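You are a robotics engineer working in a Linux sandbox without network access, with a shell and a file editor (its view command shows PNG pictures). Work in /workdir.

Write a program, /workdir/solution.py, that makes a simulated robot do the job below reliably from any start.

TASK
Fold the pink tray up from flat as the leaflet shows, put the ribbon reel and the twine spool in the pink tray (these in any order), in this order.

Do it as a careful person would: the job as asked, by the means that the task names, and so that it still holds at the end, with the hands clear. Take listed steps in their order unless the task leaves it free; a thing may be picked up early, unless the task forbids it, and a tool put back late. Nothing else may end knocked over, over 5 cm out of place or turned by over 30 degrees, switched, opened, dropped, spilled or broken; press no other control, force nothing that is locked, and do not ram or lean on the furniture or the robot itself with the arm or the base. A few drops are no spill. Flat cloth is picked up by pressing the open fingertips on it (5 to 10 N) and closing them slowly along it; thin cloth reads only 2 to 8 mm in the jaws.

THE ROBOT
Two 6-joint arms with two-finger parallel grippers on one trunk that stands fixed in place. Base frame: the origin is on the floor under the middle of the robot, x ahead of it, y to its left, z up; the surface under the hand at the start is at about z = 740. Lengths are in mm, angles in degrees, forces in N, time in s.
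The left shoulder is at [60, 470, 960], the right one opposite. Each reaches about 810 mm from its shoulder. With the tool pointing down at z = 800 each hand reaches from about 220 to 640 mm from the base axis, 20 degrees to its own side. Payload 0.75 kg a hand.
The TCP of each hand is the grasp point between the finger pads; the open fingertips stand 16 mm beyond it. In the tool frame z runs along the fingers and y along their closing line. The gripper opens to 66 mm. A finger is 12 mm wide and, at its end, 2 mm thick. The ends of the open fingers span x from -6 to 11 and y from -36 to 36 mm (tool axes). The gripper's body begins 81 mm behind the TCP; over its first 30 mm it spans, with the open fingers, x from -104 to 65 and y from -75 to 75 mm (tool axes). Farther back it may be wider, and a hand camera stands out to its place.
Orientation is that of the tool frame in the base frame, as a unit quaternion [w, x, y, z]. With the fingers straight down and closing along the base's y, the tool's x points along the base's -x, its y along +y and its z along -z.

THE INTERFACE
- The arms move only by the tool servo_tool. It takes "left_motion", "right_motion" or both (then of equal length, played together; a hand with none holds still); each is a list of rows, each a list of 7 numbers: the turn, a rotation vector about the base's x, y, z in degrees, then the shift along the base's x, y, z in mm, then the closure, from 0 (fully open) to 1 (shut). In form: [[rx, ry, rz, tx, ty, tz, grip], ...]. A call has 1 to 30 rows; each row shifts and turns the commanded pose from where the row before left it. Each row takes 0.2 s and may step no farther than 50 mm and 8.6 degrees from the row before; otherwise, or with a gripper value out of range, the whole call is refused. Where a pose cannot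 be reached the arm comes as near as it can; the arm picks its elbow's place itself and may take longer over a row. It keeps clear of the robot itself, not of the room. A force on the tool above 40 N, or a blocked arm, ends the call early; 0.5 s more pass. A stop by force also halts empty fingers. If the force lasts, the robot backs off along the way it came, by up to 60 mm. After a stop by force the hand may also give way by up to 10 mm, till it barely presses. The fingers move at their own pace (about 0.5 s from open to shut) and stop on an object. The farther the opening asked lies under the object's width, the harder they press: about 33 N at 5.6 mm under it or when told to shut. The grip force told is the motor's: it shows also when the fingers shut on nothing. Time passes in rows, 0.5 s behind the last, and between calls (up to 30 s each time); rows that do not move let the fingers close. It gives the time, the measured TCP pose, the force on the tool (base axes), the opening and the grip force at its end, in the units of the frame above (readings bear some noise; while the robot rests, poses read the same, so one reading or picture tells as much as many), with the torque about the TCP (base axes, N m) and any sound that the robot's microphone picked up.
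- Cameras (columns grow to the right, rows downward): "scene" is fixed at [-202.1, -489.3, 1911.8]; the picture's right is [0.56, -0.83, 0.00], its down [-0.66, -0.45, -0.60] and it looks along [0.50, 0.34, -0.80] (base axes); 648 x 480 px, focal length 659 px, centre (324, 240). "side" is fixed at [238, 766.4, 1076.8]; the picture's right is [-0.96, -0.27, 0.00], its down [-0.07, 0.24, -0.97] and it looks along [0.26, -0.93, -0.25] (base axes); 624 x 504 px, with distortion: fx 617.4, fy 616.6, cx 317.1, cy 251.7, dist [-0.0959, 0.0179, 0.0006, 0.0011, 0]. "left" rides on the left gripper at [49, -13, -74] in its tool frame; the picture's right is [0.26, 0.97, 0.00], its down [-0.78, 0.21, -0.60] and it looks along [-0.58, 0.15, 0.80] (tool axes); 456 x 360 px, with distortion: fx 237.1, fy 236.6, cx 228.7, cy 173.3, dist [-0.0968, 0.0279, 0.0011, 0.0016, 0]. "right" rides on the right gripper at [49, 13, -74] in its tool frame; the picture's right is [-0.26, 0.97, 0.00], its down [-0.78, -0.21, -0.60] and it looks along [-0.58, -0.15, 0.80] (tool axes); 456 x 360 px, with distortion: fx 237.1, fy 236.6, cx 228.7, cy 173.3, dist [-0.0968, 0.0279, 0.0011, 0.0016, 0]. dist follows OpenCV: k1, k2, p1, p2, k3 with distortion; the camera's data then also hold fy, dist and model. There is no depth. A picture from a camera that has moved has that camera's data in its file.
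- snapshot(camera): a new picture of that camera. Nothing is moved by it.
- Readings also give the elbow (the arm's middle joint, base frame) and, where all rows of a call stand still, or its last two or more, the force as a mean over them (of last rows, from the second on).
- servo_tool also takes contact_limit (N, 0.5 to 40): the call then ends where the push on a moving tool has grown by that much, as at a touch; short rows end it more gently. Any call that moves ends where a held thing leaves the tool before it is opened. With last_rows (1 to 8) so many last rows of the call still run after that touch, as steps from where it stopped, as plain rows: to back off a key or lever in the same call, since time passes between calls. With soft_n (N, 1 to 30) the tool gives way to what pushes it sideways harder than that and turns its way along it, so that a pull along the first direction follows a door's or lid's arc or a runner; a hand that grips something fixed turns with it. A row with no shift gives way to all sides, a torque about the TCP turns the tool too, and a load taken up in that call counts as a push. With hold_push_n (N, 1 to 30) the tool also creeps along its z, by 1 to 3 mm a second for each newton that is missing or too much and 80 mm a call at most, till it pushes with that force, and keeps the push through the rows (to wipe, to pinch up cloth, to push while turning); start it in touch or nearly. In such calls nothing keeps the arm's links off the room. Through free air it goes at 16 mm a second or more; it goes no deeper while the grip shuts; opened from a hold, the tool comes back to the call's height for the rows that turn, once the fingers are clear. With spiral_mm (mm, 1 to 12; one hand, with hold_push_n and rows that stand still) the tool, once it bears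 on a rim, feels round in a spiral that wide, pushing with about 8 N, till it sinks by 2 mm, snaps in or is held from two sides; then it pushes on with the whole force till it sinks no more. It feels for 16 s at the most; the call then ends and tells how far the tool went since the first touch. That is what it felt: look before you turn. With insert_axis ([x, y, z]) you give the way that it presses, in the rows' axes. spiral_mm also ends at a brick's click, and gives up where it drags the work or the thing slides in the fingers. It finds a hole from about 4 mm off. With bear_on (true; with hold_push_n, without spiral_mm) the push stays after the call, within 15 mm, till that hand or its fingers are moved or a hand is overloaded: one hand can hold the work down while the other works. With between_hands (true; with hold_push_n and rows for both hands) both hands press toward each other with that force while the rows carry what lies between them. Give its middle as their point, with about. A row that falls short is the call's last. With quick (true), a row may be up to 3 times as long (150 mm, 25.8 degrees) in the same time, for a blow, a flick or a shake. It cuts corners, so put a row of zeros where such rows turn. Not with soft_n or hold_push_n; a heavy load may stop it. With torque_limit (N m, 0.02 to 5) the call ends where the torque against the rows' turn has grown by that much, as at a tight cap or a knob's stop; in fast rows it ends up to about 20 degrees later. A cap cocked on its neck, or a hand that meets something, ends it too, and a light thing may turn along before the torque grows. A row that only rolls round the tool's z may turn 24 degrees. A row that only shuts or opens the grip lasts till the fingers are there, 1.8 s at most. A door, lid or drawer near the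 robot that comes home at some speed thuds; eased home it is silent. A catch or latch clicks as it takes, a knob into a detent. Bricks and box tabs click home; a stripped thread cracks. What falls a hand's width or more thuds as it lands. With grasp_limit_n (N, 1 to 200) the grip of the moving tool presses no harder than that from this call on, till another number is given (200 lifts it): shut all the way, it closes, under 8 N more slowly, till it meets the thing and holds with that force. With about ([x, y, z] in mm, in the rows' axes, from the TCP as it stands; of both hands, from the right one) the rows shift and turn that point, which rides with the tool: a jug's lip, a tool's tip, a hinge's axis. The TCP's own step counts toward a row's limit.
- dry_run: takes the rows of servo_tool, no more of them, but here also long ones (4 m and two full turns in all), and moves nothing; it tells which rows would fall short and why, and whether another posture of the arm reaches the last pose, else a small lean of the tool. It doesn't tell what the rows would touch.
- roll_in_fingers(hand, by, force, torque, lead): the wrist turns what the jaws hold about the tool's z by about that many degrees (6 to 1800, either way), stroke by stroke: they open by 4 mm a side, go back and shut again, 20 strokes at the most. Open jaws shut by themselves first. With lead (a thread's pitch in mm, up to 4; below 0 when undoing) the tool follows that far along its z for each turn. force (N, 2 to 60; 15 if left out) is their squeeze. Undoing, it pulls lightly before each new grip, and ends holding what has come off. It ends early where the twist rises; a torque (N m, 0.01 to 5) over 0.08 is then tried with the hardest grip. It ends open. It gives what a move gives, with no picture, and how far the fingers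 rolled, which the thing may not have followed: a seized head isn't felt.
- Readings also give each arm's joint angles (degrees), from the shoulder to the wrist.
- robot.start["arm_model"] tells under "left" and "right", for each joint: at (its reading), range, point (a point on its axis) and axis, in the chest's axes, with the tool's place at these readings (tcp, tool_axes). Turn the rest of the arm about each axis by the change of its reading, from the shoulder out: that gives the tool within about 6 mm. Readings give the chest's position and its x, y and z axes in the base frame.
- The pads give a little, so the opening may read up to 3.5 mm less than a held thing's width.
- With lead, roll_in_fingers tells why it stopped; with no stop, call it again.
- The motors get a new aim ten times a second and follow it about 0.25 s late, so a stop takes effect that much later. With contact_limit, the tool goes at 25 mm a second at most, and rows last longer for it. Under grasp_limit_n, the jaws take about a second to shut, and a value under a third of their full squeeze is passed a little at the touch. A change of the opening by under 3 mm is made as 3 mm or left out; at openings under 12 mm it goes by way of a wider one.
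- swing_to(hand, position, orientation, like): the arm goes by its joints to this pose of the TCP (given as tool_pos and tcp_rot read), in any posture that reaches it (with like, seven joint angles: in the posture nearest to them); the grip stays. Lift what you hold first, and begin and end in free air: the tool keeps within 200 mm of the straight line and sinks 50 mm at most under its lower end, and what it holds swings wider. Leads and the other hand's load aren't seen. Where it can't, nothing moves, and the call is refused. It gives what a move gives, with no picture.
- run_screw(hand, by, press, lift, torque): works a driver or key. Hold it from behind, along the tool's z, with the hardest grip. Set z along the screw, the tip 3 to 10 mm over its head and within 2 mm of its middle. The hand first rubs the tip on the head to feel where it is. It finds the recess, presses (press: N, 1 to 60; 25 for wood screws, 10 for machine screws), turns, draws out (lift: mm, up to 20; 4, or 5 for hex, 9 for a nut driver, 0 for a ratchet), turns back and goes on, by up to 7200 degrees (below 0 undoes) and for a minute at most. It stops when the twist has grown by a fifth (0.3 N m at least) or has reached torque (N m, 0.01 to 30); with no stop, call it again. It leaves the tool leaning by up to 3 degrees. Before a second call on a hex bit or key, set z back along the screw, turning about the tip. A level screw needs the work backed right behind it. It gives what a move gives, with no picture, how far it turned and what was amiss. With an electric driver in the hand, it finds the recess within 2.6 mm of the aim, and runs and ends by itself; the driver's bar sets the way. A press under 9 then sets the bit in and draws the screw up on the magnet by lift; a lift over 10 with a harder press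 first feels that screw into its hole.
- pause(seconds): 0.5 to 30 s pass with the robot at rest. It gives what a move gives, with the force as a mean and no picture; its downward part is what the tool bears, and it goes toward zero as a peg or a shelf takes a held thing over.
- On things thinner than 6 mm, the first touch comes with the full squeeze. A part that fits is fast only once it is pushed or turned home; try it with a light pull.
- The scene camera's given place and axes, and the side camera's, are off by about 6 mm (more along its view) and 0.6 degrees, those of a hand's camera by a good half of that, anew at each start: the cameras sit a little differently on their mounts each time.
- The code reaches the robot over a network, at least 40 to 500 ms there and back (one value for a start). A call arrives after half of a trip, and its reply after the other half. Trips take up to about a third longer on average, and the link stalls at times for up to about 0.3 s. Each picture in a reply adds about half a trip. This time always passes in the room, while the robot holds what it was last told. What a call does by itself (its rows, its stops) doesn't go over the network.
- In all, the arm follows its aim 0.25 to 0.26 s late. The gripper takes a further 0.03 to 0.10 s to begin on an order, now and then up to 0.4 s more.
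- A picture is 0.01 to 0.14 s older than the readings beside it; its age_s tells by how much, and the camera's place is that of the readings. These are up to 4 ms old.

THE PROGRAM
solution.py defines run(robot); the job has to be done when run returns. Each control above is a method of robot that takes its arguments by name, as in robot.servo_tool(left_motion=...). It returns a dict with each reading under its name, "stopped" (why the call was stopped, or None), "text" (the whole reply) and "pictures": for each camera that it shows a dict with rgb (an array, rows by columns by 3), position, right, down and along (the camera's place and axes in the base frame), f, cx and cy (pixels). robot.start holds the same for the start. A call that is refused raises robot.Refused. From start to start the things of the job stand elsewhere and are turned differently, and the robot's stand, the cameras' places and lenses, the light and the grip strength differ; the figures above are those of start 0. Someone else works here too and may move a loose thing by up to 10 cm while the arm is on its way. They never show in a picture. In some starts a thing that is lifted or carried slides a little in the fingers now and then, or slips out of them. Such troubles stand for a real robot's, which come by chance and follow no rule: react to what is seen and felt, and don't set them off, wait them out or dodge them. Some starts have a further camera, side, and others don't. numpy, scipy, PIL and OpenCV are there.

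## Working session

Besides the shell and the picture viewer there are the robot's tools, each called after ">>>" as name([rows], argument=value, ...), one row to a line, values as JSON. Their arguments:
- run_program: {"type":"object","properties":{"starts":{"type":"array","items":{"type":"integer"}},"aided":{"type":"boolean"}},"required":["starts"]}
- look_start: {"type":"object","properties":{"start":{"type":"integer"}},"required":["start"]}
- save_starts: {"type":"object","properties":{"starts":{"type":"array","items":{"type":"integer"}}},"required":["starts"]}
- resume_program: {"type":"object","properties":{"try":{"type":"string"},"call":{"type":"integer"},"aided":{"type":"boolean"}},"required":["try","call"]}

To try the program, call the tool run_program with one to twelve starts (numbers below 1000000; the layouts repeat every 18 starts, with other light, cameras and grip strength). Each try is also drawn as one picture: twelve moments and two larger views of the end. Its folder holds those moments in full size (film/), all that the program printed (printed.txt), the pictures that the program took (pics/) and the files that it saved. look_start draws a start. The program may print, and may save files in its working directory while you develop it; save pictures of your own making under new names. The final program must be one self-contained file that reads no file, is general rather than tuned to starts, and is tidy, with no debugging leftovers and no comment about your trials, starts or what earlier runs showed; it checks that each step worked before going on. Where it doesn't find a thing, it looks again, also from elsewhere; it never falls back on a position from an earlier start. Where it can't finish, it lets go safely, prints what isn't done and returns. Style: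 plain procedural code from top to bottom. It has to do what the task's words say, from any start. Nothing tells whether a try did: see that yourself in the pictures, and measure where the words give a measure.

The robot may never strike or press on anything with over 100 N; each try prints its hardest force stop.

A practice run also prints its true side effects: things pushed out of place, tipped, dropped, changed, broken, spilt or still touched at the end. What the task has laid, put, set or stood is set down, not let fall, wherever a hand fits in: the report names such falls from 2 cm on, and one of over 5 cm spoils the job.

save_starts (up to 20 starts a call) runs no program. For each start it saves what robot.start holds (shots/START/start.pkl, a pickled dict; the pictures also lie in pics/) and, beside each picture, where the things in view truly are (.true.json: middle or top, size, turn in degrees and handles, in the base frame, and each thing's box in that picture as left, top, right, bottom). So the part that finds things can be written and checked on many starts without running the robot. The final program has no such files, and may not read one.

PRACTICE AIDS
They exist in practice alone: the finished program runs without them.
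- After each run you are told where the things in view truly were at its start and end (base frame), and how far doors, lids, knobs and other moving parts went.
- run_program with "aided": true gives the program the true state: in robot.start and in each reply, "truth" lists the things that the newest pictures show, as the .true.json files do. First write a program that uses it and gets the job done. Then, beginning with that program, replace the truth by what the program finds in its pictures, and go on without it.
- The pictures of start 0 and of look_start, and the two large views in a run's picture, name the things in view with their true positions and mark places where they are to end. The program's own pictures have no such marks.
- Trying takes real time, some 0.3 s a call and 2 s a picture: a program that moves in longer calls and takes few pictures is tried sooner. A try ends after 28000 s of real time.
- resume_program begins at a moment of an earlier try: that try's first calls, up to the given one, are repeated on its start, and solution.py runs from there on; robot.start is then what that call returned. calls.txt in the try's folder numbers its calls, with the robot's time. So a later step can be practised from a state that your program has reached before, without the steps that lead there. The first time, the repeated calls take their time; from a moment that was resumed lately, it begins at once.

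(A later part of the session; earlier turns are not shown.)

```bash
cd /workdir; cat dev/p/a_base.py
```

```text
"""Fold the pink roll-end tray from its flat blank, then put the ribbon reel and the twine spool in it.

Lengths are in mm, angles in degrees, forces in N. Work on the tray is given in a hand's own tray
axes (v, u, z): v across the tray away from the robot, u along it toward that hand's side, z up
from the table.
"""
import re
from types import SimpleNamespace

import cv2
import numpy as np
from scipy import ndimage
from scipy.optimize import least_squares
from scipy.spatial.transform import Rotation

HANDS = ('left', 'right')
SIDE = {'left': 1, 'right': -1}
OTHER = {'left': 'right', 'right': 'left'}
FAR, NEAR = 1, -1
TABLE = 740.0
NO_PUSH = (0, 0, 0)

# The arms: the links from the shoulder out, their masses (kg), the joints' stiffness (N m / rad) and friction (degrees).
SHOULDER = {hand: np.array([60.0, 470.0 * SIDE[hand], 960.0]) for hand in HANDS}
LINKS = np.array([[0, 0, 0], [59.5, 0, 300], [0, 0, 200], [0, 0, 100], [0, 0, 104.7], [0, 0, 95]])
LINK_MASS = np.array([0.8, 0.79, 0.32, 0.41, 0.9])
STIFFNESS = np.array([85, 210, 210, 30, 65, 10.4])
FRICTION = np.array([0.23, 0.24, 0.35, 0.1, 0.11, 0.39])
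FULL_GAP = 66.0
TIP_DEPTH = 16.5
FINGER_CORNER = np.array([8.0, 33.3, 16.0])

# The blank: hinge lines, panel sizes and outlines.
HALF_CARD = 1.5
WALL_HINGE, WALL_HEIGHT = 66.44, 58.5
EAR_HINGE = 105.0
OUTER_HINGE, TOP_HINGE, INNER_HINGE, FLAP_END = 108.23, 166.27, 173.16, 230.1
EAR_OUTLINE = [(69.5, EAR_HINGE), (122.9, EAR_HINGE), (120.5, 142.7), (107, 168.1), (71, 168.1)]
INNER_OUTLINE = [(64.1, INNER_HINGE), (61, FLAP_END), (47, FLAP_END), (44, 233), (26, 233), (23, FLAP_END)]
SLOT_OUTLINE = [(21.4, 99.9), (48.9, 99.9), (48.9, 104.5), (21.4, 104.5)]
POSE = ('x', 'y', 'z', 'pitch', 'roll', 'yaw')

# What the program knows: the robot, its last reply, the clicks heard in this step, the two arms, the tray's pose and
# hinge angles, the series of sightings of the flat blank, and the places of the things seen in the tray.
world = SimpleNamespace(robot=None, reply=None, clicks=0, arms={}, tray={}, series=[], put={})


class Trouble(Exception):
    """A move was stopped, or a step did not work."""


# ---------------------------------------------------------------- geometry

def sin(degrees):
    return np.sin(np.radians(degrees))


def cos(degrees):
    return np.cos(np.radians(degrees))


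def unit(vector):
    return np.asarray(vector, float) / np.linalg.norm(vector)


def turn(vector):
    """Rotation matrix of a rotation vector in degrees."""
    return cv2.Rodrigues(np.radians(np.asarray(vector, float)))[0]


def turn_vector(matrix):
    return Rotation.from_matrix(matrix).as_rotvec(degrees=True)


def transform(rotation, shift):
    matrix = np.eye(4)
    matrix[:3, :3], matrix[:3, 3] = rotation, shift
    return matrix


def pose_matrix(pose):
    return transform(turn(pose[3:]), pose[:3])


def pose_vector(matrix):
    return np.r_[matrix[:3, 3], turn_vector(matrix[:3, :3])]


def pose_of(tray):
    return np.array([tray[name] for name in POSE])


# ---------------------------------------------------------------- the arms

def forward(hand, joints):
    """The TCP's place and axes, and each joint's place and axis."""
    twist, bend = np.array([0, 0, -SIDE[hand]]), np.array([0, 1, 0])
    place, rotation, pivots, axes = SHOULDER[hand], np.eye(3), [], []
    for axis, link, angle in zip((twist, bend, bend, twist, bend, twist), LINKS, joints):
        pivots.append(place)
        axes.append(rotation @ axis)
        rotation = rotation @ turn(axis * angle)
        place = place + rotation @ link
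    return place, rotation, np.array(pivots), np.array(axes)


def inverse(hand, place, rotation):
    """The joint angles that put the TCP there, with the elbow up and the forearm least twisted."""
    upper, fore = np.linalg.norm(LINKS[1]), LINKS[2:4, 2].sum()
    wrist = place - LINKS[4:, 2].sum() * rotation[:, 2] - SHOULDER[hand]
    span = np.linalg.norm(wrist)
    if span > upper + fore - 1:
        raise Trouble(f'the {hand} hand cannot reach {place.round()}')
    heading, slope = np.degrees([np.arctan2(wrist[1], wrist[0]), np.arccos(wrist[2] / span)])
    at_shoulder = np.degrees(np.arccos((upper ** 2 + span ** 2 - fore ** 2) / (2 * upper * span)))
    at_wrist = np.degrees(np.arccos((fore ** 2 + span ** 2 - upper ** 2) / (2 * fore * span)))
    shoulder = slope - at_shoulder - np.degrees(np.arctan2(LINKS[1, 0], LINKS[1, 2]))
    rest = (turn([0, 0, heading]) @ turn([0, slope + at_wrist, 0])).T @ rotation
    twist, bend, roll = np.degrees([np.arctan2(rest[1, 2], rest[0, 2]), np.arccos(np.clip(rest[2, 2], -1, 1)),
                                    np.arctan2(rest[2, 1], -rest[2, 0])])
    sign = -SIDE[hand]
    return np.array([sign * heading, shoulder, slope + at_wrist - shoulder, sign * twist, bend, sign * roll])


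def command_for(hand, joints, motion, push):
    """The pose to ask for, so that the soft, miscalibrated arm ends at these joints and pushes so."""
    place, rotation, pivots, axes = forward(hand, joints)
    centres = np.array([0.3 * pivots[1] + 0.7 * pivots[2], (pivots[2] + pivots[3]) / 2, (pivots[3] + pivots[4]) / 2,
                        0.4 * pivots[4] + 0.6 * pivots[5], place + rotation @ [-20, 0, -105]])
    weights = np.outer(LINK_MASS, [0, 0, -9.81e-3])
    load = np.array([axes[j] @ np.cross(centres - pivots[j], weights)[max(j - 1, 0):].sum(0) for j in range(6)])
    sag = np.array([0, 0.106, 0.13, 0.45, 0.15, 0]) * load - [0, 0.09, 0, 0, 0, 0]
    drag = (FRICTION + np.array([0, 0.046, 0.016, 0, 0, 0]) * abs(load)) * np.clip(motion / 0.06, -1, 1)
    tip = place + rotation @ tip_offset(hand)
    give = np.degrees(np.cross(axes, tip - pivots) @ push / 1000 / STIFFNESS)
    return forward(hand, joints - world.arms[hand].errors[:6] - sag + drag + give)[:2]


def call(control, **arguments):
    """Use one of the robot's controls, and note its reply."""
    try:
        world.reply = control(**arguments)
    except world.robot.Refused as refusal:
        raise Trouble(str(refusal))
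    world.clicks += str(world.reply.get('heard')).count('click')
    if world.reply['stopped']:
        raise Trouble(world.reply['stopped'])
    for distance, angle in re.findall(r'short by ([\d.]+) mm and ([\d.]+) degrees', world.reply['text']):
        if float(distance) > 4 or float(angle) > 6:
            raise Trouble('a move fell short')


def read_joints(hand):
    return np.delete(world.reply[hand + '_joint angles'], 2)


def anchor(hand):
    """Plan on from where a hand is, as the robot does after a stop."""
    arm = world.arms[hand]
    arm.joints = read_joints(hand) + arm.errors[:6]
    arm.place, arm.rotation = forward(hand, arm.joints)[:2]
    arm.sent = command_for(hand, arm.joints, np.zeros(6), np.zeros(3))
    if arm.gap > 0:
        arm.gap = min(world.reply[hand + '_finger_gap'], FULL_GAP)


def tip_offset(hand):
    """The fingertip that the waypoints steer, in tool axes."""
    arm = world.arms[hand]
    return np.array([arm.tip_x, arm.finger * (arm.gap / 2 + 1), TIP_DEPTH])


def straying(hand):
    """How far a hand is from where it should be."""
    arm = world.arms[hand]
    return np.linalg.norm(forward(hand, read_joints(hand) + arm.errors[:6])[0] - arm.place)


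def own_axes(hand):
    """Origin and axes (v, u, z) of a hand's own tray frame."""
    tray = world.tray
    return np.array([tray['x'], tray['y'], TABLE]), turn([0, 0, tray['yaw']]) * [1, SIDE[hand], 1]


def aim(camera, lean_v=0, lean_u=0):
    """Closing and pointing directions of a hand whose camera stands out that far round from v toward u,
    and which leans toward v and u by these angles."""
    closing = np.array([-sin(camera), cos(camera), 0])
    return closing, -unit([np.tan(np.radians(lean_v)), np.tan(np.radians(lean_u)), 1])


def tool_axes(hand, directions):
    axes = own_axes(hand)[1]
    closing, pointing = -SIDE[hand] * axes @ directions[0], axes @ directions[1]
    closing = unit(closing - pointing * (closing @ pointing))
    return np.array([np.cross(closing, pointing), closing, pointing]).T


def steer(hand, tip_x=4, toward=None):
    """Let the waypoints steer the tip of the finger that lies toward a direction, or the middle of both."""
    arm = world.arms[hand]
    arm.tip_x = tip_x
    arm.finger = 0 if toward is None else np.sign(arm.rotation[:, 1] @ own_axes(hand)[1] @ toward)


def swing(hand, at, directions):
    """Swing through free air so that the middle of the fingertips ends there."""
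    arm = world.arms[hand]
    origin, axes = own_axes(hand)
    steer(hand)
    rotation = tool_axes(hand, directions)
    place = origin + axes @ at - rotation @ tip_offset(hand)
    joints = inverse(hand, place, rotation)
    sent = command_for(hand, joints, joints - arm.joints, np.zeros(3))
    quaternion = np.roll(Rotation.from_matrix(sent[1]).as_quat(), 1)
    arm.place, arm.rotation, arm.joints, arm.push, arm.sent = place, rotation, joints, np.zeros(3), sent
    call(world.robot.swing_to, hand=hand, position=sent[0].tolist(), orientation=quaternion.tolist(),
         like=np.insert(joints - arm.errors[:6], 2, 0).tolist())


def leg(hand, waypoint):
    """Start and change of a hand's tip, gap and push, and its start axes and turn, up to a waypoint."""
    arm = world.arms[hand]
    origin, axes = own_axes(hand)
    start = np.r_[arm.place + arm.rotation @ tip_offset(hand), arm.gap, arm.push]
    tip = origin + axes @ waypoint['at'] if 'at' in waypoint else start[:3]
    push = axes @ waypoint['push'] if 'push' in waypoint else arm.push
    end = np.r_[tip + axes @ waypoint.get('by', np.zeros(3)), waypoint.get('gap', arm.gap), push]
    rotation = tool_axes(hand, waypoint['aim']) if 'aim' in waypoint else arm.rotation
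    return start, end - start, arm.rotation, turn_vector(rotation @ arm.rotation.T)


def row(hand, state, rotation):
    """The servo row that takes a hand on to this tip, gap, push and rotation."""
    arm = world.arms[hand]
    arm.gap, arm.push, arm.rotation = state[3], state[4:], rotation
    arm.place = state[:3] - rotation @ tip_offset(hand)
    joints = inverse(hand, arm.place, rotation)
    sent = command_for(hand, joints, joints - arm.joints, arm.push)
    step = np.r_[turn_vector(sent[1] @ arm.sent[1].T), sent[0] - arm.sent[0], np.clip(1 - arm.gap / FULL_GAP, 0, 1)]
    arm.joints, arm.sent = joints, sent
    return step.round(4).tolist()


def move_both(ways, step=30, **options):
    """Take one or both hands through equally many waypoints. A waypoint may give the tip's place (at) or
    shift (by), the hand's aim, the gap and the push; what it leaves out stays."""
    rows = {hand: [] for hand in ways}
    for waypoints in zip(*ways.values()):
        legs = {hand: leg(hand, waypoint) for hand, waypoint in zip(ways, waypoints)}
        count = int(np.ceil(max(max(np.linalg.norm(change[:3]) / step, abs(change[3] * world.arms[hand].finger) / 8,
                                    np.linalg.norm(change[4:]) / 3, np.linalg.norm(spin) / 7, 1) - 1e-6
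                                for hand, (_, change, _, spin) in legs.items())))
        for hand, (start, change, rotation, spin) in legs.items():
            for part in np.arange(1, count + 1) / count:
                rows[hand].append(row(hand, start + change * part, turn(spin * part) @ rotation))
    for first in range(0, len(next(iter(rows.values()))), 30):
        call(world.robot.servo_tool, **{hand + '_motion': rows[hand][first:first + 30] for hand in rows}, **options)


def move(hand, waypoints, step=30, **options):
    move_both({hand: waypoints}, step, **options)


def work(hand, waypoints, step=6):
    """Move one hand while the other, which holds the tray down, braces it against the pushes."""
    down = world.arms[OTHER[hand]].push[2]
    braces = [{'push': (-point['push'][0], point['push'][1], down)} if 'push' in point else {} for point in waypoints]
    move_both({hand: waypoints, OTHER[hand]: braces}, step)


def set_gap(hand, gap, **options):
    """Open or close the fingers about their middle."""
    arm = world.arms[hand]
    finger, arm.finger = arm.finger, 0
    if gap != arm.gap or options:
        move(hand, [{'gap': gap}] * 3, **options)
    arm.finger = finger


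def persist(action, hand, *arguments):
    """Act on a flap. The robot stops wherever the flap loses touch with a finger: then go on from there."""
    for _ in range(4):
        try:
            action(hand, *arguments)
            break
        except Trouble as trouble:
            if 'left the tool' not in str(trouble):
                raise
        for either in HANDS:
            anchor(either)
    if straying(hand) > 25:
        raise Trouble('the flap resists')
```

```bash
cd /workdir; cat dev/p/b_vision.py
```

```text
# ---------------------------------------------------------------- seeing the tray

def mirrored(outline):
    return outline + [(-v, u) for v, u in outline[::-1]]


def make_panels():
    """The blank's panels, parents first: name, parent, a point on the hinge, its axis, and the outline."""
    panels = [('base', None, (0, 0, 0), (0, 0, 0), mirrored([(WALL_HINGE, -OUTER_HINGE), (WALL_HINGE, OUTER_HINGE)]))]
    for side in (FAR, NEAR):
        edge = WALL_HINGE + WALL_HEIGHT
        outline = [(WALL_HINGE, -EAR_HINGE), (edge, -EAR_HINGE), (edge, EAR_HINGE), (WALL_HINGE, EAR_HINGE)]
        panels.append((('wall', side), 'base', (side * WALL_HINGE, 0, 0), (0, -side, 0), np.array(outline) * [side, 1]))
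    for hand, end in SIDE.items():
        chain = [(('outer', hand), 'base', OUTER_HINGE, mirrored([(67.5, OUTER_HINGE), (67.5, TOP_HINGE)])),
                 (('top', hand), ('outer', hand), TOP_HINGE, mirrored([(64.1, TOP_HINGE), (64.1, INNER_HINGE)])),
                 (('inner', hand), ('top', hand), INNER_HINGE, mirrored(INNER_OUTLINE))]
        chain += [(('ear', side, hand), ('wall', side), EAR_HINGE, np.array(EAR_OUTLINE) * [side, 1]) for side in (FAR, NEAR)]
        panels += [(name, parent, (0, end * hinge, 0), (end, 0, 0), np.array(outline) * [1, end])
                   for name, parent, hinge, outline in chain]
    return [SimpleNamespace(name=name, parent=parent, hinge=np.array(hinge), axis=np.array(axis), outline=np.array(outline))
            for name, parent, hinge, axis, outline in panels]


def edge_samples(outline, spacing):
    """Points along an outline, each with the direction out of it."""
    following = np.roll(outline, -1, 0)
    sense = np.sign((outline[:, 0] * following[:, 1] - outline[:, 1] * following[:, 0]).sum())
    samples = []
    for start, end in zip(outline, following):
        count, along = int(np.linalg.norm(end - start) / spacing), unit(end - start)
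        samples += [[*(start + (end - start) * (k + 0.5) / count), sense * along[1], -sense * along[0]] for k in range(count)]
    return np.array(samples)


PANELS = make_panels()
HINGES = [panel.name for panel in PANELS[1:]]
RIMS = np.array([[number, *sample] for number, panel in enumerate(PANELS) for sample in edge_samples(panel.outline, 6)])
SLOTS = np.array([[0, *sample * [1, 1, -1, -1]] for v in (1, -1) for u in (1, -1)
                  for sample in edge_samples(np.array(SLOT_OUTLINE) * [v, u], 4.4)])


def place_panels(tray):
    """Each panel's transform from the flat blank's mid-plane to the base frame."""
    frames = {None: pose_matrix(pose_of(tray)) @ transform(np.eye(3), [0, 0, HALF_CARD])}
    for panel in PANELS:
        rotation = turn(panel.axis * tray.get(panel.name, 0))
        frames[panel.name] = frames[panel.parent] @ transform(rotation, panel.hinge - rotation @ panel.hinge)
    return np.array([frames[panel.name] for panel in PANELS])


def camera_mount(hand, errors):
    """A hand camera's transform in the tool frame. An arm's errors are six of its joint readings,
    and three each of its camera's place and turn."""
    side = SIDE[hand]
    axes = np.array([[0.2564 * side, -0.7756, -0.5768], [0.9666, 0.2057 * side, 0.153 * side], [0, -0.5968, 0.8024]])
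    return transform(turn(errors[9:]) @ axes, errors[6:9] + [48.55, -12.93 * side, -73.8])


def camera_pose(hand, joints, errors):
    place, rotation = forward(hand, joints + errors[:6])[:2]
    return transform(rotation, place) @ camera_mount(hand, errors)


def take_view(hand):
    """A hand camera's picture, undistorted, with its colours reckoned against the table's. Each pixel votes for the
    tray where it is pink and against it where it is not. The fingers, which stay dark in all views, and other black
    things hide what lies behind them; glossy and glaring spots tell little."""
    arm = world.arms[hand]
    shot = world.robot.snapshot(camera=hand)['pictures'][hand]
    lens = np.array([[shot['f'], 0, shot['cx'] - 0.5], [0, shot.get('fy', shot['f']), shot['cy'] - 0.5], [0, 0, 1]])
    rgb = cv2.undistort(np.asarray(shot['rgb'], np.float32), lens, np.array(shot.get('dist', np.zeros(5))))
    glare = rgb[..., 0] > 235
    if arm.balance is None:
        bright = rgb[rgb[..., 1] > np.percentile(rgb[..., 1], 70)]
        arm.balance = np.median(bright[:, 1:2] / (bright + 1e-3), axis=0)
    rgb = rgb * arm.balance
    if len(world.series) < 2:
        arm.brightest = np.maximum(arm.brightest, rgb.mean(2))
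    soft = cv2.GaussianBlur(rgb, (0, 0), 0.8) + 4
    red, blue = np.log(soft[..., 0] / soft[..., 1]), np.log(soft[..., 2] / soft[..., 1])
    tinted = abs(soft[..., 0] - soft[..., 1]) > 13
    pink = tinted & (red > 0.17) & (red < 1) & (blue > -0.1)
    black = (arm.brightest < 0.55 * np.median(arm.brightest)) | (rgb.max(2) < 85) & ~tinted
    hidden = cv2.dilate(cv2.morphologyEx(black.astype(np.uint8), cv2.MORPH_OPEN, np.ones((7, 7))), np.ones((5, 5)))
    glossy = (red > 0.08) & (red < 1) & (blue > -0.03)
    votes = np.select([hidden > 0, pink, glossy | glare], [0, 1, -0.35], -1).astype(np.float32)
    joints = read_joints(hand)
    return SimpleNamespace(hand=hand, joints=joints, camera=camera_pose(hand, joints, arm.errors), lens=lens, rgb=rgb,
                           red=red, blue=blue, hidden=hidden, votes=votes)


def pixels(view, points):
    """Pixels of points in the camera's axes."""
    return points[..., :2] / np.maximum(points[..., 2:], 1) * view.lens[[0, 1], [0, 1]] + view.lens[:2, 2]


def facing_panels(view, tray):
    """Each panel's transform from the face that the camera sees to the camera's axes."""
    frames = np.linalg.inv(view.camera) @ place_panels(tray)
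    normals = frames[:, :3, 2]
    frames[:, :3, 3] -= HALF_CARD * normals * np.sign((normals * frames[:, :3, 3]).sum(1))[:, None]
    return frames[:, :3][:, :, [0, 1, 3]]


def silhouette(view, tray, first=0):
    """The pixels that the tray's panels cover, from the one with that number on."""
    mask = np.zeros(view.votes.shape, np.uint8)
    for panel, frame in list(zip(PANELS, facing_panels(view, tray)))[first:]:
        corners = panel.outline @ frame[:, :2].T + frame[:, 2]
        ahead = []
        for start, end in zip(corners, np.roll(corners, -1, 0)):
            if start[2] > 20:
                ahead.append(start)
            if (start[2] > 20) != (end[2] > 20):
                ahead.append(start + (end - start) * (20 - start[2]) / (end[2] - start[2]))
        if ahead:
            cv2.fillPoly(mask, [(pixels(view, np.array(ahead)) * 8).round().astype(np.int32)], 1, shift=3)
    return mask


def cover(view, tray):
    """Pink pixels less other pixels under the tray's silhouette."""
    return float((silhouette(view, tray) * view.votes).sum())


def overlap(view, tray):
    """How well the tray's silhouette and the pink in and around it agree, from 0 to 1."""
    inside, pink = silhouette(view, tray), view.votes > 0
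    near = cv2.dilate(inside, np.ones((41, 41), np.uint8))
    return (inside * pink).sum() / max((near * pink + inside * np.maximum(-view.votes, 0)).sum(), 3000)


def sample_points(view, tray, samples):
    """Points on panels (panel number, v, u) in the camera's axes."""
    frames = facing_panels(view, tray)[samples[:, 0].astype(int)]
    return np.einsum('nij,nj->ni', frames[:, :, :2], samples[:, 1:3]) + frames[:, :, 2]


def read(image, spots, order=0, outside=0):
    return ndimage.map_coordinates(image, [spots[..., 1], spots[..., 0]], order=order, cval=outside)


def find_edges(view, tray, reach):
    """Search so many pixels to either side of the tray's outline for where the pink ends.
    Gives the samples found, their pixels and normals, and how many were looked for."""
    samples = np.vstack([RIMS, SLOTS])
    points = sample_points(view, tray, samples)
    spots = pixels(view, points)
    along = pixels(view, sample_points(view, tray, samples[:, :3] + samples[:, [0, 4, 3]] * [0, 1, -1])) - spots
    along /= np.linalg.norm(along, axis=1)[:, None] + 1e-9
    normals = along[:, ::-1] * [1, -1]
    outward = pixels(view, sample_points(view, tray, samples[:, :3] + samples[:, [0, 3, 4]] * [0, 1, 1])) - spots
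    normals *= np.sign((outward * normals).sum(1))[:, None]
    beside = spots + 3 * normals
    covered = np.where(np.arange(len(samples)) < len(RIMS), read(silhouette(view, tray), beside, outside=1),
                       read(silhouette(view, tray, 1), beside, outside=1))
    keep = (points[:, 2] > 25) & (covered == 0) & (read(view.hidden, spots, outside=1) == 0)
    samples, spots, along, normals = samples[keep], spots[keep], along[keep], normals[keep]

    offsets = np.arange(-reach - 2, reach + 2.1, 0.5)
    lines = spots[:, None] + normals[:, None] * offsets[:, None]
    pinkness = view.rgb[..., 0] - view.rgb[..., 1]
    profiles = sum(read(pinkness, lines + k * along[:, None], 1) for k in (-1, 0, 1)) / 3
    drops = -2 * ndimage.gaussian_filter1d(profiles, 1.5, axis=1, order=1)
    drops[ndimage.maximum_filter1d(read(view.hidden, lines, outside=1), 7, axis=1) > 0] = 0
    drops[:, :3] = drops[:, -3:] = 0
    best = np.argmax(drops * (1 - 0.3 * abs(offsets) / (reach + 2)), axis=1).clip(1, len(offsets) - 2)
    before, peak, after = (drops[np.arange(len(best)), best + k] for k in (-1, 0, 1))
    shift = offsets[best] + 0.5 * np.clip(0.5 * (before - after) / np.minimum(before - 2 * peak + after, -1e-6), -1, 1)
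    good = (peak > 4) & (before > 0) & (after > 0)
    return samples[good], (spots + normals * shift[:, None])[good], normals[good], len(samples)


def fit_tray(view, tray, spreads, reaches):
    """Fit the tray's outline to a view, changing the values that spreads names by about so much.
    Gives the tray, the covariance of those values and the share of the outline that matches."""
    names, spread = list(spreads), np.array(list(spreads.values()), float)
    start = values = np.array([tray[name] for name in names], float)
    for reach in reaches:
        samples, spots, normals, sought = find_edges(view, {**tray, **dict(zip(names, values))}, reach)

        def misfit(trial):
            drawn = pixels(view, sample_points(view, {**tray, **dict(zip(names, trial))}, samples))
            return np.r_[((drawn - spots) * normals).sum(1), (trial - start) / spread * max(reach / 2, 2)]

        result = least_squares(misfit, values, bounds=(start - 3 * spread, start + 3 * spread), loss='cauchy',
                               f_scale=max(reach / 5, 0.7), max_nfev=15)
        values = result.x
    match = (abs(result.fun[:len(samples)]) < 1.5).sum() / max(sought, 40)
    covariance = np.linalg.inv(result.jac.T @ result.jac / 4 + np.diag(0.1 / spread ** 2))
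    return {**tray, **dict(zip(names, values))}, covariance, match


def trace_ear(view, tray, name):
    """The angle of an ear whose grey cut edge shows against the pink; else the angle as given."""
    around = cv2.morphologyEx(view.red, cv2.MORPH_CLOSE, np.ones((9, 9)))
    grey = cv2.GaussianBlur((around - view.red) / (np.maximum(around, 0) + 0.1), (0, 0), 1.2) * (1 - view.hidden)
    number = HINGES.index(name) + 1
    edge = np.insert(np.linspace(*PANELS[number].outline[1:3], 12)[3:], 0, number, axis=1)
    drawn = {angle: pixels(view, sample_points(view, {**tray, name: angle}, edge)) for angle in range(10, 130, 2)}
    clarity, angle = max((np.percentile(read(grey, drawn[angle] + (0, shift), 1), 35), angle)
                         for angle in drawn for shift in (-3, 0, 3))
    return angle if clarity > 0.1 else tray[name]


def from_above(view, image, corner, cell, size, height):
    """A view's image laid onto a square grid that lies so high over the table; 0 where the camera doesn't see."""
    ground = np.linalg.inv(view.camera)[:3] @ np.array([[cell, 0, corner[0]], [0, cell, corner[1]], [0, 0, TABLE + height], [0, 0, 1]])
    grid = np.dstack([*np.meshgrid(np.arange(size), np.arange(size)), np.ones((size, size))]) @ ground.T
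    return read(image.astype(np.float32), pixels(view, grid), 1) * (grid[..., 2] > 20)


def search_tray(view, tray):
    """The tray, folded as given, slid and turned on the table to where it covers most pink."""
    cell, corner = 5.0, np.array([-200, -600])
    votes = from_above(view, view.votes, corner, cell, 240, 0)
    within_reach = np.zeros(votes.shape, np.uint8)
    within_reach[55:185, 80:162] = 1
    best = (-np.inf, tray)
    for yaw in range(-60, 61, 4):
        stamp = np.zeros((111, 111), np.uint8)
        for panel, frame in zip(PANELS, place_panels({**tray, **dict(zip(POSE, (0, 0, 0, 0, 0, yaw)))})):
            corners = panel.outline @ frame[:2, :2].T + frame[:2, 3]
            cv2.fillPoly(stamp, [(corners / cell + 55).round().astype(np.int32)], 1)
        _, score, _, spot = cv2.minMaxLoc(cv2.filter2D(votes, -1, stamp.astype(np.float32)), within_reach)
        if score > best[0]:
            best = (score, {**tray, **dict(zip(POSE, (*(corner + cell * np.array(spot)), TABLE, 0, 0, yaw)))})
    return best[1]
```

```bash
cd /workdir; cat dev/p/d_fold.py
```

```text
# ---------------------------------------------------------------- looking at the tray and moving it

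# Looks at the tray: the fingertips' place (v, u, z) and the hand's aim.
FROM_END = ((0, 160, 140), (90, 0, -10))
FROM_ABOVE = ((-18, 160, 190), (90, 0, -10))
OVER_END = ((-15, 85, 150), (90, 0, -10))
FROM_FRONT = ((-40, 180, 90), (180, 0, 10))
HIGH_FRONT = ((-40, 180, 135), (180, 0, 10))

# Where the tray is to lie (x, y) while a side wall or an end is folded.
WALL_PLACES = {FAR: (335, -20), NEAR: (385, -20)}
END_PLACE = (350, -10)

ASIDE = np.array([-12, 0, 0])
ENDWARD = np.array([0, 1, 0])
NEARLY = dict(zip(POSE, (8, 8, 2, 0.5, 0.5, 3)))


def angles(low, high, *names):
    return [dict.fromkeys(names, angle) for angle in range(low, high + 1, 4)]


def measure(view, tray, choices):
    """Fit the tray's place and some hinges. Each of the choices lists the angles that a part of it may have.
    Gives the tray and how well it fits."""
    names = [name for shapes in choices for name in shapes[0]]
    for _ in range(2):
        for shapes in choices:
            tray = {**tray, **max(shapes, key=lambda shape: cover(view, {**tray, **shape})
                                  - sum(abs(angle - world.tray[name]) for name, angle in shape.items()))}
        tray, _, match = fit_tray(view, {**tray, 'z': TABLE, 'pitch': 0, 'roll': 0},
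                                  {**NEARLY, **dict.fromkeys(HINGES, 4), **dict.fromkeys(names, 12)}, (16, 10, 6, 4, 3))
    tray.update({name: trace_ear(view, tray, name) for name in names if name[0] == 'ear'})
    return {**world.tray, **{name: tray[name] for name in ('x', 'y', 'yaw', *names)}}, overlap(view, tray) + match / 10


def look(hand, post, *choices):
    """Note the tray's place and the angles of the chosen hinges; where it isn't made out, look from higher up."""
    for rise in (0, 45, 90):
        set_gap(hand, FULL_GAP)
        swing(hand, np.add(post[0], (0, 0, rise)), aim(*post[1]))
        view = take_view(hand)
        tray, quality = measure(view, world.tray, choices)
        for guess in (world.tray, tray):
            if quality < 0.99:
                tray, quality = max((tray, quality), measure(view, search_tray(view, guess), choices), key=lambda fit: fit[1])
        if quality > 0.93:
            world.tray = tray
            return
    raise Trouble('the tray was not made out')


def drag_tray(x, y):
    """Slide the tray to that place and square to the robot, with both hands pressing on its end flaps,
    or on its floor once an end is raised."""
    flat = all(world.tray['outer', hand] < 5 for hand in HANDS)
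    spots = {hand: np.clip(above(hand, 385, SIDE[hand] * 150, 3), (0, 130, 3), (30, 200, 3)) if flat else np.array([0, 48, 3])
             for hand in HANDS}
    for hand in HANDS:
        set_gap(hand, 0)
        swing(hand, spots[hand] + (0, 0, 130), square_aim(hand, 100, 0, 20) if flat else aim(270, 0, 15))
    move_both({hand: [{'at': spots[hand] + (0, 0, 12)}] for hand in HANDS})
    move_both({hand: [{'at': spots[hand]}, {'push': (0, 0, -11)}] for hand in HANDS}, step=5)
    start, goal = pose_of(world.tray), np.array([x, y, TABLE, 0, 0, 0])
    ways = {}
    for hand in HANDS:
        spot = [*spots[hand] * (1, SIDE[hand], 1), 1]
        path = [above(hand, *(pose_matrix(pose) @ spot)[:2], 3) for pose in np.linspace(start, goal, 7)]
        pull = (path[-1] - path[0]) * 7 / max(np.linalg.norm(path[-1] - path[0]), 8)
        ways[hand] = [{'at': point, 'push': pull - (0, 0, 11)} for point in path]
    move_both(ways, step=10)
    world.tray.update(zip(POSE, goal))
    move_both({hand: [{'push': NO_PUSH}, {'by': (0, 0, 110)}, {'at': (0, 260, 190), 'gap': FULL_GAP}] for hand in HANDS})


def bring_tray(x, y, slack):
    """Drag the tray till it is seen to lie within so much of that place, square to the robot."""
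    for _ in range(4):
        look('right', FROM_END)
        if np.all(abs(pose_of(world.tray)[[0, 1, 5]] - (x, y, 0)) < slack * np.array([1, 1.25, 0.4])):
            stand_off('right')
            return
        drag_tray(x, y)
    raise Trouble('the tray did not slide into place')


def hold(hand, v, u, lean, force):
    """Press the tray's floor to the table with a hand's shut fingers."""
    set_gap(hand, 0)
    swing(hand, (v, u, 140), aim(270, 0, lean))
    steer(hand, -1)
    move(hand, [{'at': (v, u, 12)}])
    move(hand, [{'at': (v, u, 3)}, {'push': (0, 0, -force)}], step=5)


def stand_off(hand):
    """Lift a hand out of the tray and take it to its own side."""
    steer(hand)
    move(hand, [{'push': NO_PUSH}, {'by': (0, 0, 110)}, {'at': (0, 260, 190)}])


# ---------------------------------------------------------------- the side walls

def spokes(out, angle):
    """The directions along and across a flap that lay toward out and is raised by that angle."""
    up = np.array([0, 0, 1])
    return out * cos(angle) + up * sin(angle), up * cos(angle) - out * sin(angle)


def bending(angle, rest):
    """A crease's moment, as the degrees of pure springing that would give as much: it yields from some 13 degrees on."""
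    return min(angle - rest, 0.44 * angle + 7.3)


def nudge(hand, pivot, out, length, tilt, rest, top, spring):
    """Press a fingertip against a low flap's edge, carry that up by friction, and let it spring back."""
    height, press = length * sin(rest), 7.5

    def edge(angle):
        along, across = spokes(out, angle)
        return pivot + length * along - HALF_CARD * across - min(height, 12) * spokes(out, 90 - tilt)[0]

    first, down = edge(rest), np.array([0, 0, -4.0 * (height < 12)])
    move(hand, [{'at': first + 6 * out + (0, 0, 8)}])
    way = [{'at': first + 4 * out + (0, 0, 3)}, {'at': first + 4 * out}, {'push': down},
           {'at': first + 2 * out, 'push': down - 2 * out}, {'at': first - out, 'push': down - 4 * out},
           {'push': down - press * out}, {'push': 1.7 * down - press * out}, {}, {'push': -press * out}]
    for angle in np.linspace(rest, top, min(int((top - rest) / 1.5), 26) + 1)[1:]:
        along, across = spokes(out, angle)
        way.append({'at': edge(angle), 'push': spring * bending(angle, rest) / length * across - press * along})
    work(hand, way)
    work(hand, [{'push': NO_PUSH}, {'by': 2 * along}, {'by': (3 + top / 4) * along}])


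def prise(hand, pivot, out, length, tilt, rest, top, spring):
    """Raise a flap that lies too low to get under. A flat one is first lifted by a hair, which lets the
    fingertip reach below its edge."""
    steer(hand, 4, out)
    if rest < 4:
        rest = 0
        nudge(hand, pivot, out, length, tilt, rest, 6.5, spring)
    nudge(hand, pivot, out, length, tilt, rest, top, spring)
    move(hand, [{'by': (0, 0, 50)}])


def wall_aim(side, angle):
    """The aim of the hand that pushes a side wall which stands at that angle."""
    return aim(90, side * np.interp(angle, (40, 130), (11, 30)), np.interp(angle, (30, 90), (0, 20)))


def sweep_wall(hand, side, u, top, seconds):
    """Push a side wall round to that angle with the outer fingertip, and keep it there so long."""
    out, rest = np.array([side, 0, 0]), world.tray['wall', side]
    pivot = np.array([side * WALL_HINGE, u, HALF_CARD])

    def pushing(angle, moment):
        along, across = spokes(out, angle)
        pointing = wall_aim(side, angle)[1] * (1, 0, 1)
        tip = pivot + WALL_HEIGHT * along - HALF_CARD * across + 12 * (unit(pointing) if angle < 74 else -along)
        press = np.interp(angle, (rest, rest + 5), (2, 5)) * np.interp(angle, (40, 70), (1, 0))
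        return {'at': tip, 'aim': wall_aim(side, angle),
                'push': 4.5 * moment / np.interp(angle, (70, 90), (58, 46.5)) * across - press * along}

    way = [pushing(angle, bending(angle, rest)) for angle in np.linspace(rest, top, int((top - rest) / 3) + 2)]
    swing(hand, way[0]['at'] - 25 * out + (0, 0, 90), way[0]['aim'])
    steer(hand, 4, out)
    move(hand, [{'at': way[0]['at'] + 10 * out + (0, 0, 30)}, {'at': way[0]['at'] + 8 * out}])
    work(hand, way)
    call(world.robot.pause, seconds=seconds)
    work(hand, [pushing(angle, max(angle - 90, 0)) for angle in np.arange(top - 6, 71, -6)])
    move(hand, [{'by': (0, 0, 70)}])


def wall_shapes(side, *ends):
    """The shapes of a side wall, and of its ears at those ends."""
    return angles(-4, 120, ('wall', side)), angles(-60, 100, *(('ear', side, end) for end in ends))


def fold_wall(side):
    """Fold a side wall well past upright, so that it springs back to about upright."""
    hand, name, out = 'right', ('wall', side), np.array([side, 0, 0])
    bring_tray(*WALL_PLACES[side], 8)
    u = 92 if side == FAR else 40 + world.tray['y']
    hold('left', -25 * side, 40 - u, 25, 19)
    for _ in range(7):
        look(hand, FROM_ABOVE if world.tray[name] > 45 else FROM_END, *wall_shapes(side, *HANDS))
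        rest = max(world.tray[name], 0)
        if rest > 82:
            stand_off(hand)
            stand_off('left')
            return
        if rest > 11:
            sweep_wall(hand, side, u, 150, 30)
            world.tray[name] = 88
        else:
            swing(hand, (side * 100, u, 90), wall_aim(side, 0))
            prise(hand, np.array([side * WALL_HINGE, u, HALF_CARD]), out, WALL_HEIGHT, 11, rest, rest + 44, 4.5)
    raise Trouble('a side wall did not stay up')


def fold_ear(hand, side):
    """Take an ear between the fingers, fold it well past square, and keep it there a while."""
    name, out = ('ear', side, hand), np.array([side, 0, 0])
    along, across = spokes(out, world.tray['wall', side])
    pivot = np.array([side * WALL_HINGE, EAR_HINGE, HALF_CARD]) + 37 * along

    def forking(angle):
        ear = np.array([0, cos(angle), 0]) + sin(angle) * across
        camera = min(180 - side * (90 - angle), 285)
        return {'at': pivot + 46 * ear, 'aim': aim(camera, *(8 * np.interp(angle, (90, 150), (0, 1)) * -ear[:2]))}

    rest = world.tray[name]
    set_gap(hand, 46)
    swing(hand, forking(rest)['at'] + (0, 0, 90), forking(rest)['aim'])
    move(hand, [forking(rest)])
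    move(hand, [{**forking(max(rest, 0)), 'gap': 20}])
    set_gap(hand, 10)
    move(hand, [forking(angle) for angle in np.linspace(max(rest, 0), 156, 27)[1:]])
    call(world.robot.pause, seconds=12)
    move(hand, [forking(angle) for angle in np.linspace(156, 86, 11)[1:]])
    set_gap(hand, 25)
    move(hand, [{'by': (0, 0, 80)}])
    world.tray[name] = 82


def fold_ears(hand):
    """Fold in both ears of a hand's end, while the other hand holds the tray."""
    bring_tray(*END_PLACE, 15)
    hold(OTHER[hand], 0, 62, 12, 14)
    for _ in range(5):
        look(hand, FROM_ABOVE, *wall_shapes(FAR, hand), *wall_shapes(NEAR, hand))
        sides = [side for side in (FAR, NEAR) if world.tray['ear', side, hand] < 72]
        if not sides:
            stand_off(hand)
            stand_off(OTHER[hand])
            return
        fold_ear(hand, sides[0])
    raise Trouble('an ear did not stay in')


# ---------------------------------------------------------------- the ends

def on_flap(outer, bend, reach):
    """The point on the outside of an end flap's inner wall, so far from its top strip, with the outer wall
    at that angle and the inner wall bent so much further."""
    along, across = spokes(ENDWARD, outer + bend)
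    return (np.array([0, OUTER_HINGE, HALF_CARD]) + (TOP_HINGE - OUTER_HINGE) * spokes(ENDWARD, outer)[0]
            + (INNER_HINGE - TOP_HINGE) * spokes(ENDWARD, outer + min(0.75 * bend, 90))[0]
            + reach * along - HALF_CARD * across)


def end_aim(tilt):
    return aim(180, np.interp(tilt, (-20, 13), (-12, 0)), tilt)


def flap_shapes(hand):
    return [{('outer', hand): outer, ('top', hand): bend / 2, ('inner', hand): bend / 2}
            for outer in range(0, 91, 5) for bend in range(0, 181, 12)]


def flap(hand):
    """The angle of an end flap's outer wall, and how much further its inner wall is bent."""
    return world.tray['outer', hand], world.tray['top', hand] + world.tray['inner', hand]


def lifting(outer, bend):
    """The waypoint of the inner fingertip that pushes under an open end flap."""
    tilt = np.interp(outer, (30, 92), (40, 20))
    if outer + bend > 110 - tilt:
        tip = on_flap(outer, bend, 33)
    else:
        tip = on_flap(outer, bend, 57) - 24 * spokes(ENDWARD, 110 - tilt)[0]
    return {'at': np.maximum(tip, (0, 0, 5.5)) + ASIDE, 'aim': end_aim(tilt), 'gap': np.interp(outer, (45, 85), (0, 59))}


def wrapping(outer, bend):
    """The waypoint of the inner fingertip that bends the inner wall so far, while the outer finger backs the outer wall.
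    As the crease stiffens, the fingertip slides toward the wall's edge."""
    tip = on_flap(90, bend, np.interp(bend, (66, 120), (33, 47))) + (0, 0, np.interp(bend, (150, 170), (0, 2)))
    tilt = np.interp(bend, (58, 90, 150), (20, 13, -20))
    gap = (110.5 - tip[1]) * cos(tilt) + np.radians(max(-tilt, 0)) * (61 - tip[2]) - 1 if bend > 90 else 59
    push = (np.interp(bend, (60, 132, 164), (0, 2, 7)) * spokes(ENDWARD, 90 + bend)[1]
            - np.interp(bend, (84, 96, 120, 144), (0, 3, 3, 0)) * ENDWARD)
    hinge, back = np.array([0, OUTER_HINGE, HALF_CARD]), turn([outer - 90, 0, 0])
    return {'at': hinge + back @ (tip - hinge) + ASIDE, 'aim': end_aim(tilt + 90 - outer), 'gap': gap, 'push': back @ push}


def roll_end(hand):
    """Stand the outer wall up, wrap the inner wall over the ears and down, and end with both between the fingers.
    A flap that is hooked over already is stood up between the fingers."""
    outer, bend = flap(hand)
    if outer > 40 and outer + bend > 100:
        raising = ([wrapping(outer, bent) for bent in (48, 60, 72, 84, 96)]
                   + [wrapping(raised, 96) for raised in np.linspace(outer, 93, 8)])
    else:
        raising = ([lifting(*shape) for shape in np.linspace((outer, bend), (92, max(bend, 58)), 25)]
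                   + [wrapping(90, bent) for bent in (72, 84, 96)])
    first = raising[0]
    set_gap(hand, first['gap'])
    swing(hand, first['at'] + (0, 25, 90), first['aim'])
    steer(hand, 4, -ENDWARD)
    move(hand, [{'at': first['at'] + (0, 25, 20)}, {'at': first['at'] + (0, 20, 0)}])
    work(hand, raising[:-9], 8)
    for waypoint in raising[-9:] + [wrapping(90, bent) for bent in (108, 120, 132, 144, 156, 164, 172, 180)]:
        persist(work, hand, [waypoint], 7)


def latch_end(hand):
    """Pinch the double wall flat, then drag the inner wall down with its fingertip till the tabs click into the floor."""
    for force in (8, 11):
        if not world.clicks:
            persist(set_gap, hand, 0)
            persist(set_gap, hand, world.reply[hand + '_finger_gap'] + 5)
            for down in (0, force, 3):
                persist(work, hand, [{'push': (0, force, -down)}])
    persist(work, hand, [{'push': NO_PUSH}])
    persist(set_gap, hand, 38)
    persist(move, hand, [{'by': (0, -25, 70)}])


def press_end(hand):
    """Press the end's top strip down level."""
    set_gap(hand, 0)
    swing(hand, (0, 103, 110), aim(90))
    move(hand, [{'at': (0, 103, 72)}])
    move(hand, [{'at': (0, 103, 61)}, {'push': (0, 0, -22)}], 5)
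    move(hand, [{'push': NO_PUSH}, {'by': (0, 0, 50)}])


def stand_walls(hand):
    """Push the side walls nearly upright. They lean out once their ears are in, and the ears then stand in the flap's
    way; a wall that leans in catches the flap's side."""
    for top in (90, 92, 95):
        look(hand, FROM_ABOVE, angles(60, 100, ('wall', FAR)), angles(60, 100, ('wall', NEAR)))
        sides = [side for side in (FAR, NEAR) if world.tray['wall', side] < 86]
        if not sides:
            return
        for side in sides:
            sweep_wall(hand, side, 50, top, 3)


def raise_flap(hand):
    """Prise an end flap up till a fingertip fits under it."""
    for _ in range(4):
        raised = on_flap(*flap(hand), 57)[2] > 40 or flap(hand)[0] > 30
        look(hand, HIGH_FRONT if raised else FROM_FRONT, flap_shapes(hand))
        height = on_flap(*flap(hand), 57)[2]
        if height > 13 or flap(hand)[0] > 30:
            return
        swing(hand, (-12, 205, 100), aim(180, 0, 20))
        prise(hand, (0, 170, HALF_CARD) + ASIDE, ENDWARD, 60.1, 20, np.degrees(max(height, 0) / 60), 72, 1.5)
    raise Trouble('an end flap did not come up')


def end_stands(hand):
    """Whether an end is seen to stand by itself, which it does only with its inner wall down."""
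    look(hand, OVER_END, flap_shapes(hand))
    stand_off(hand)
    if flap(hand)[0] > 82:
        world.tray.update({(part, hand): 90 for part in ('outer', 'top', 'inner')})
    return flap(hand)[0] > 82


def fold_end(hand):
    """Roll an end flap over the ears and lock its tabs in the floor."""
    stood = end_stands(hand)
    if not (stood and world.clicks):
        world.clicks = 0
        bring_tray(*END_PLACE, 15)
        hold(OTHER[hand], 25, 50, 15, 14)
        stand_walls(hand)
        if not stood:
            raise_flap(hand)
        roll_end(hand)
        latch_end(hand)
        world.tray.update({(part, hand): 90 for part in ('outer', 'top', 'inner')})
        stand_off(hand)
        stand_off(OTHER[hand])
        if not end_stands(hand):
            raise Trouble('the end sprang open')
    press_end(hand)
    stand_off(hand)
    if not (world.clicks or stood):
        raise Trouble('the tabs did not click')
```

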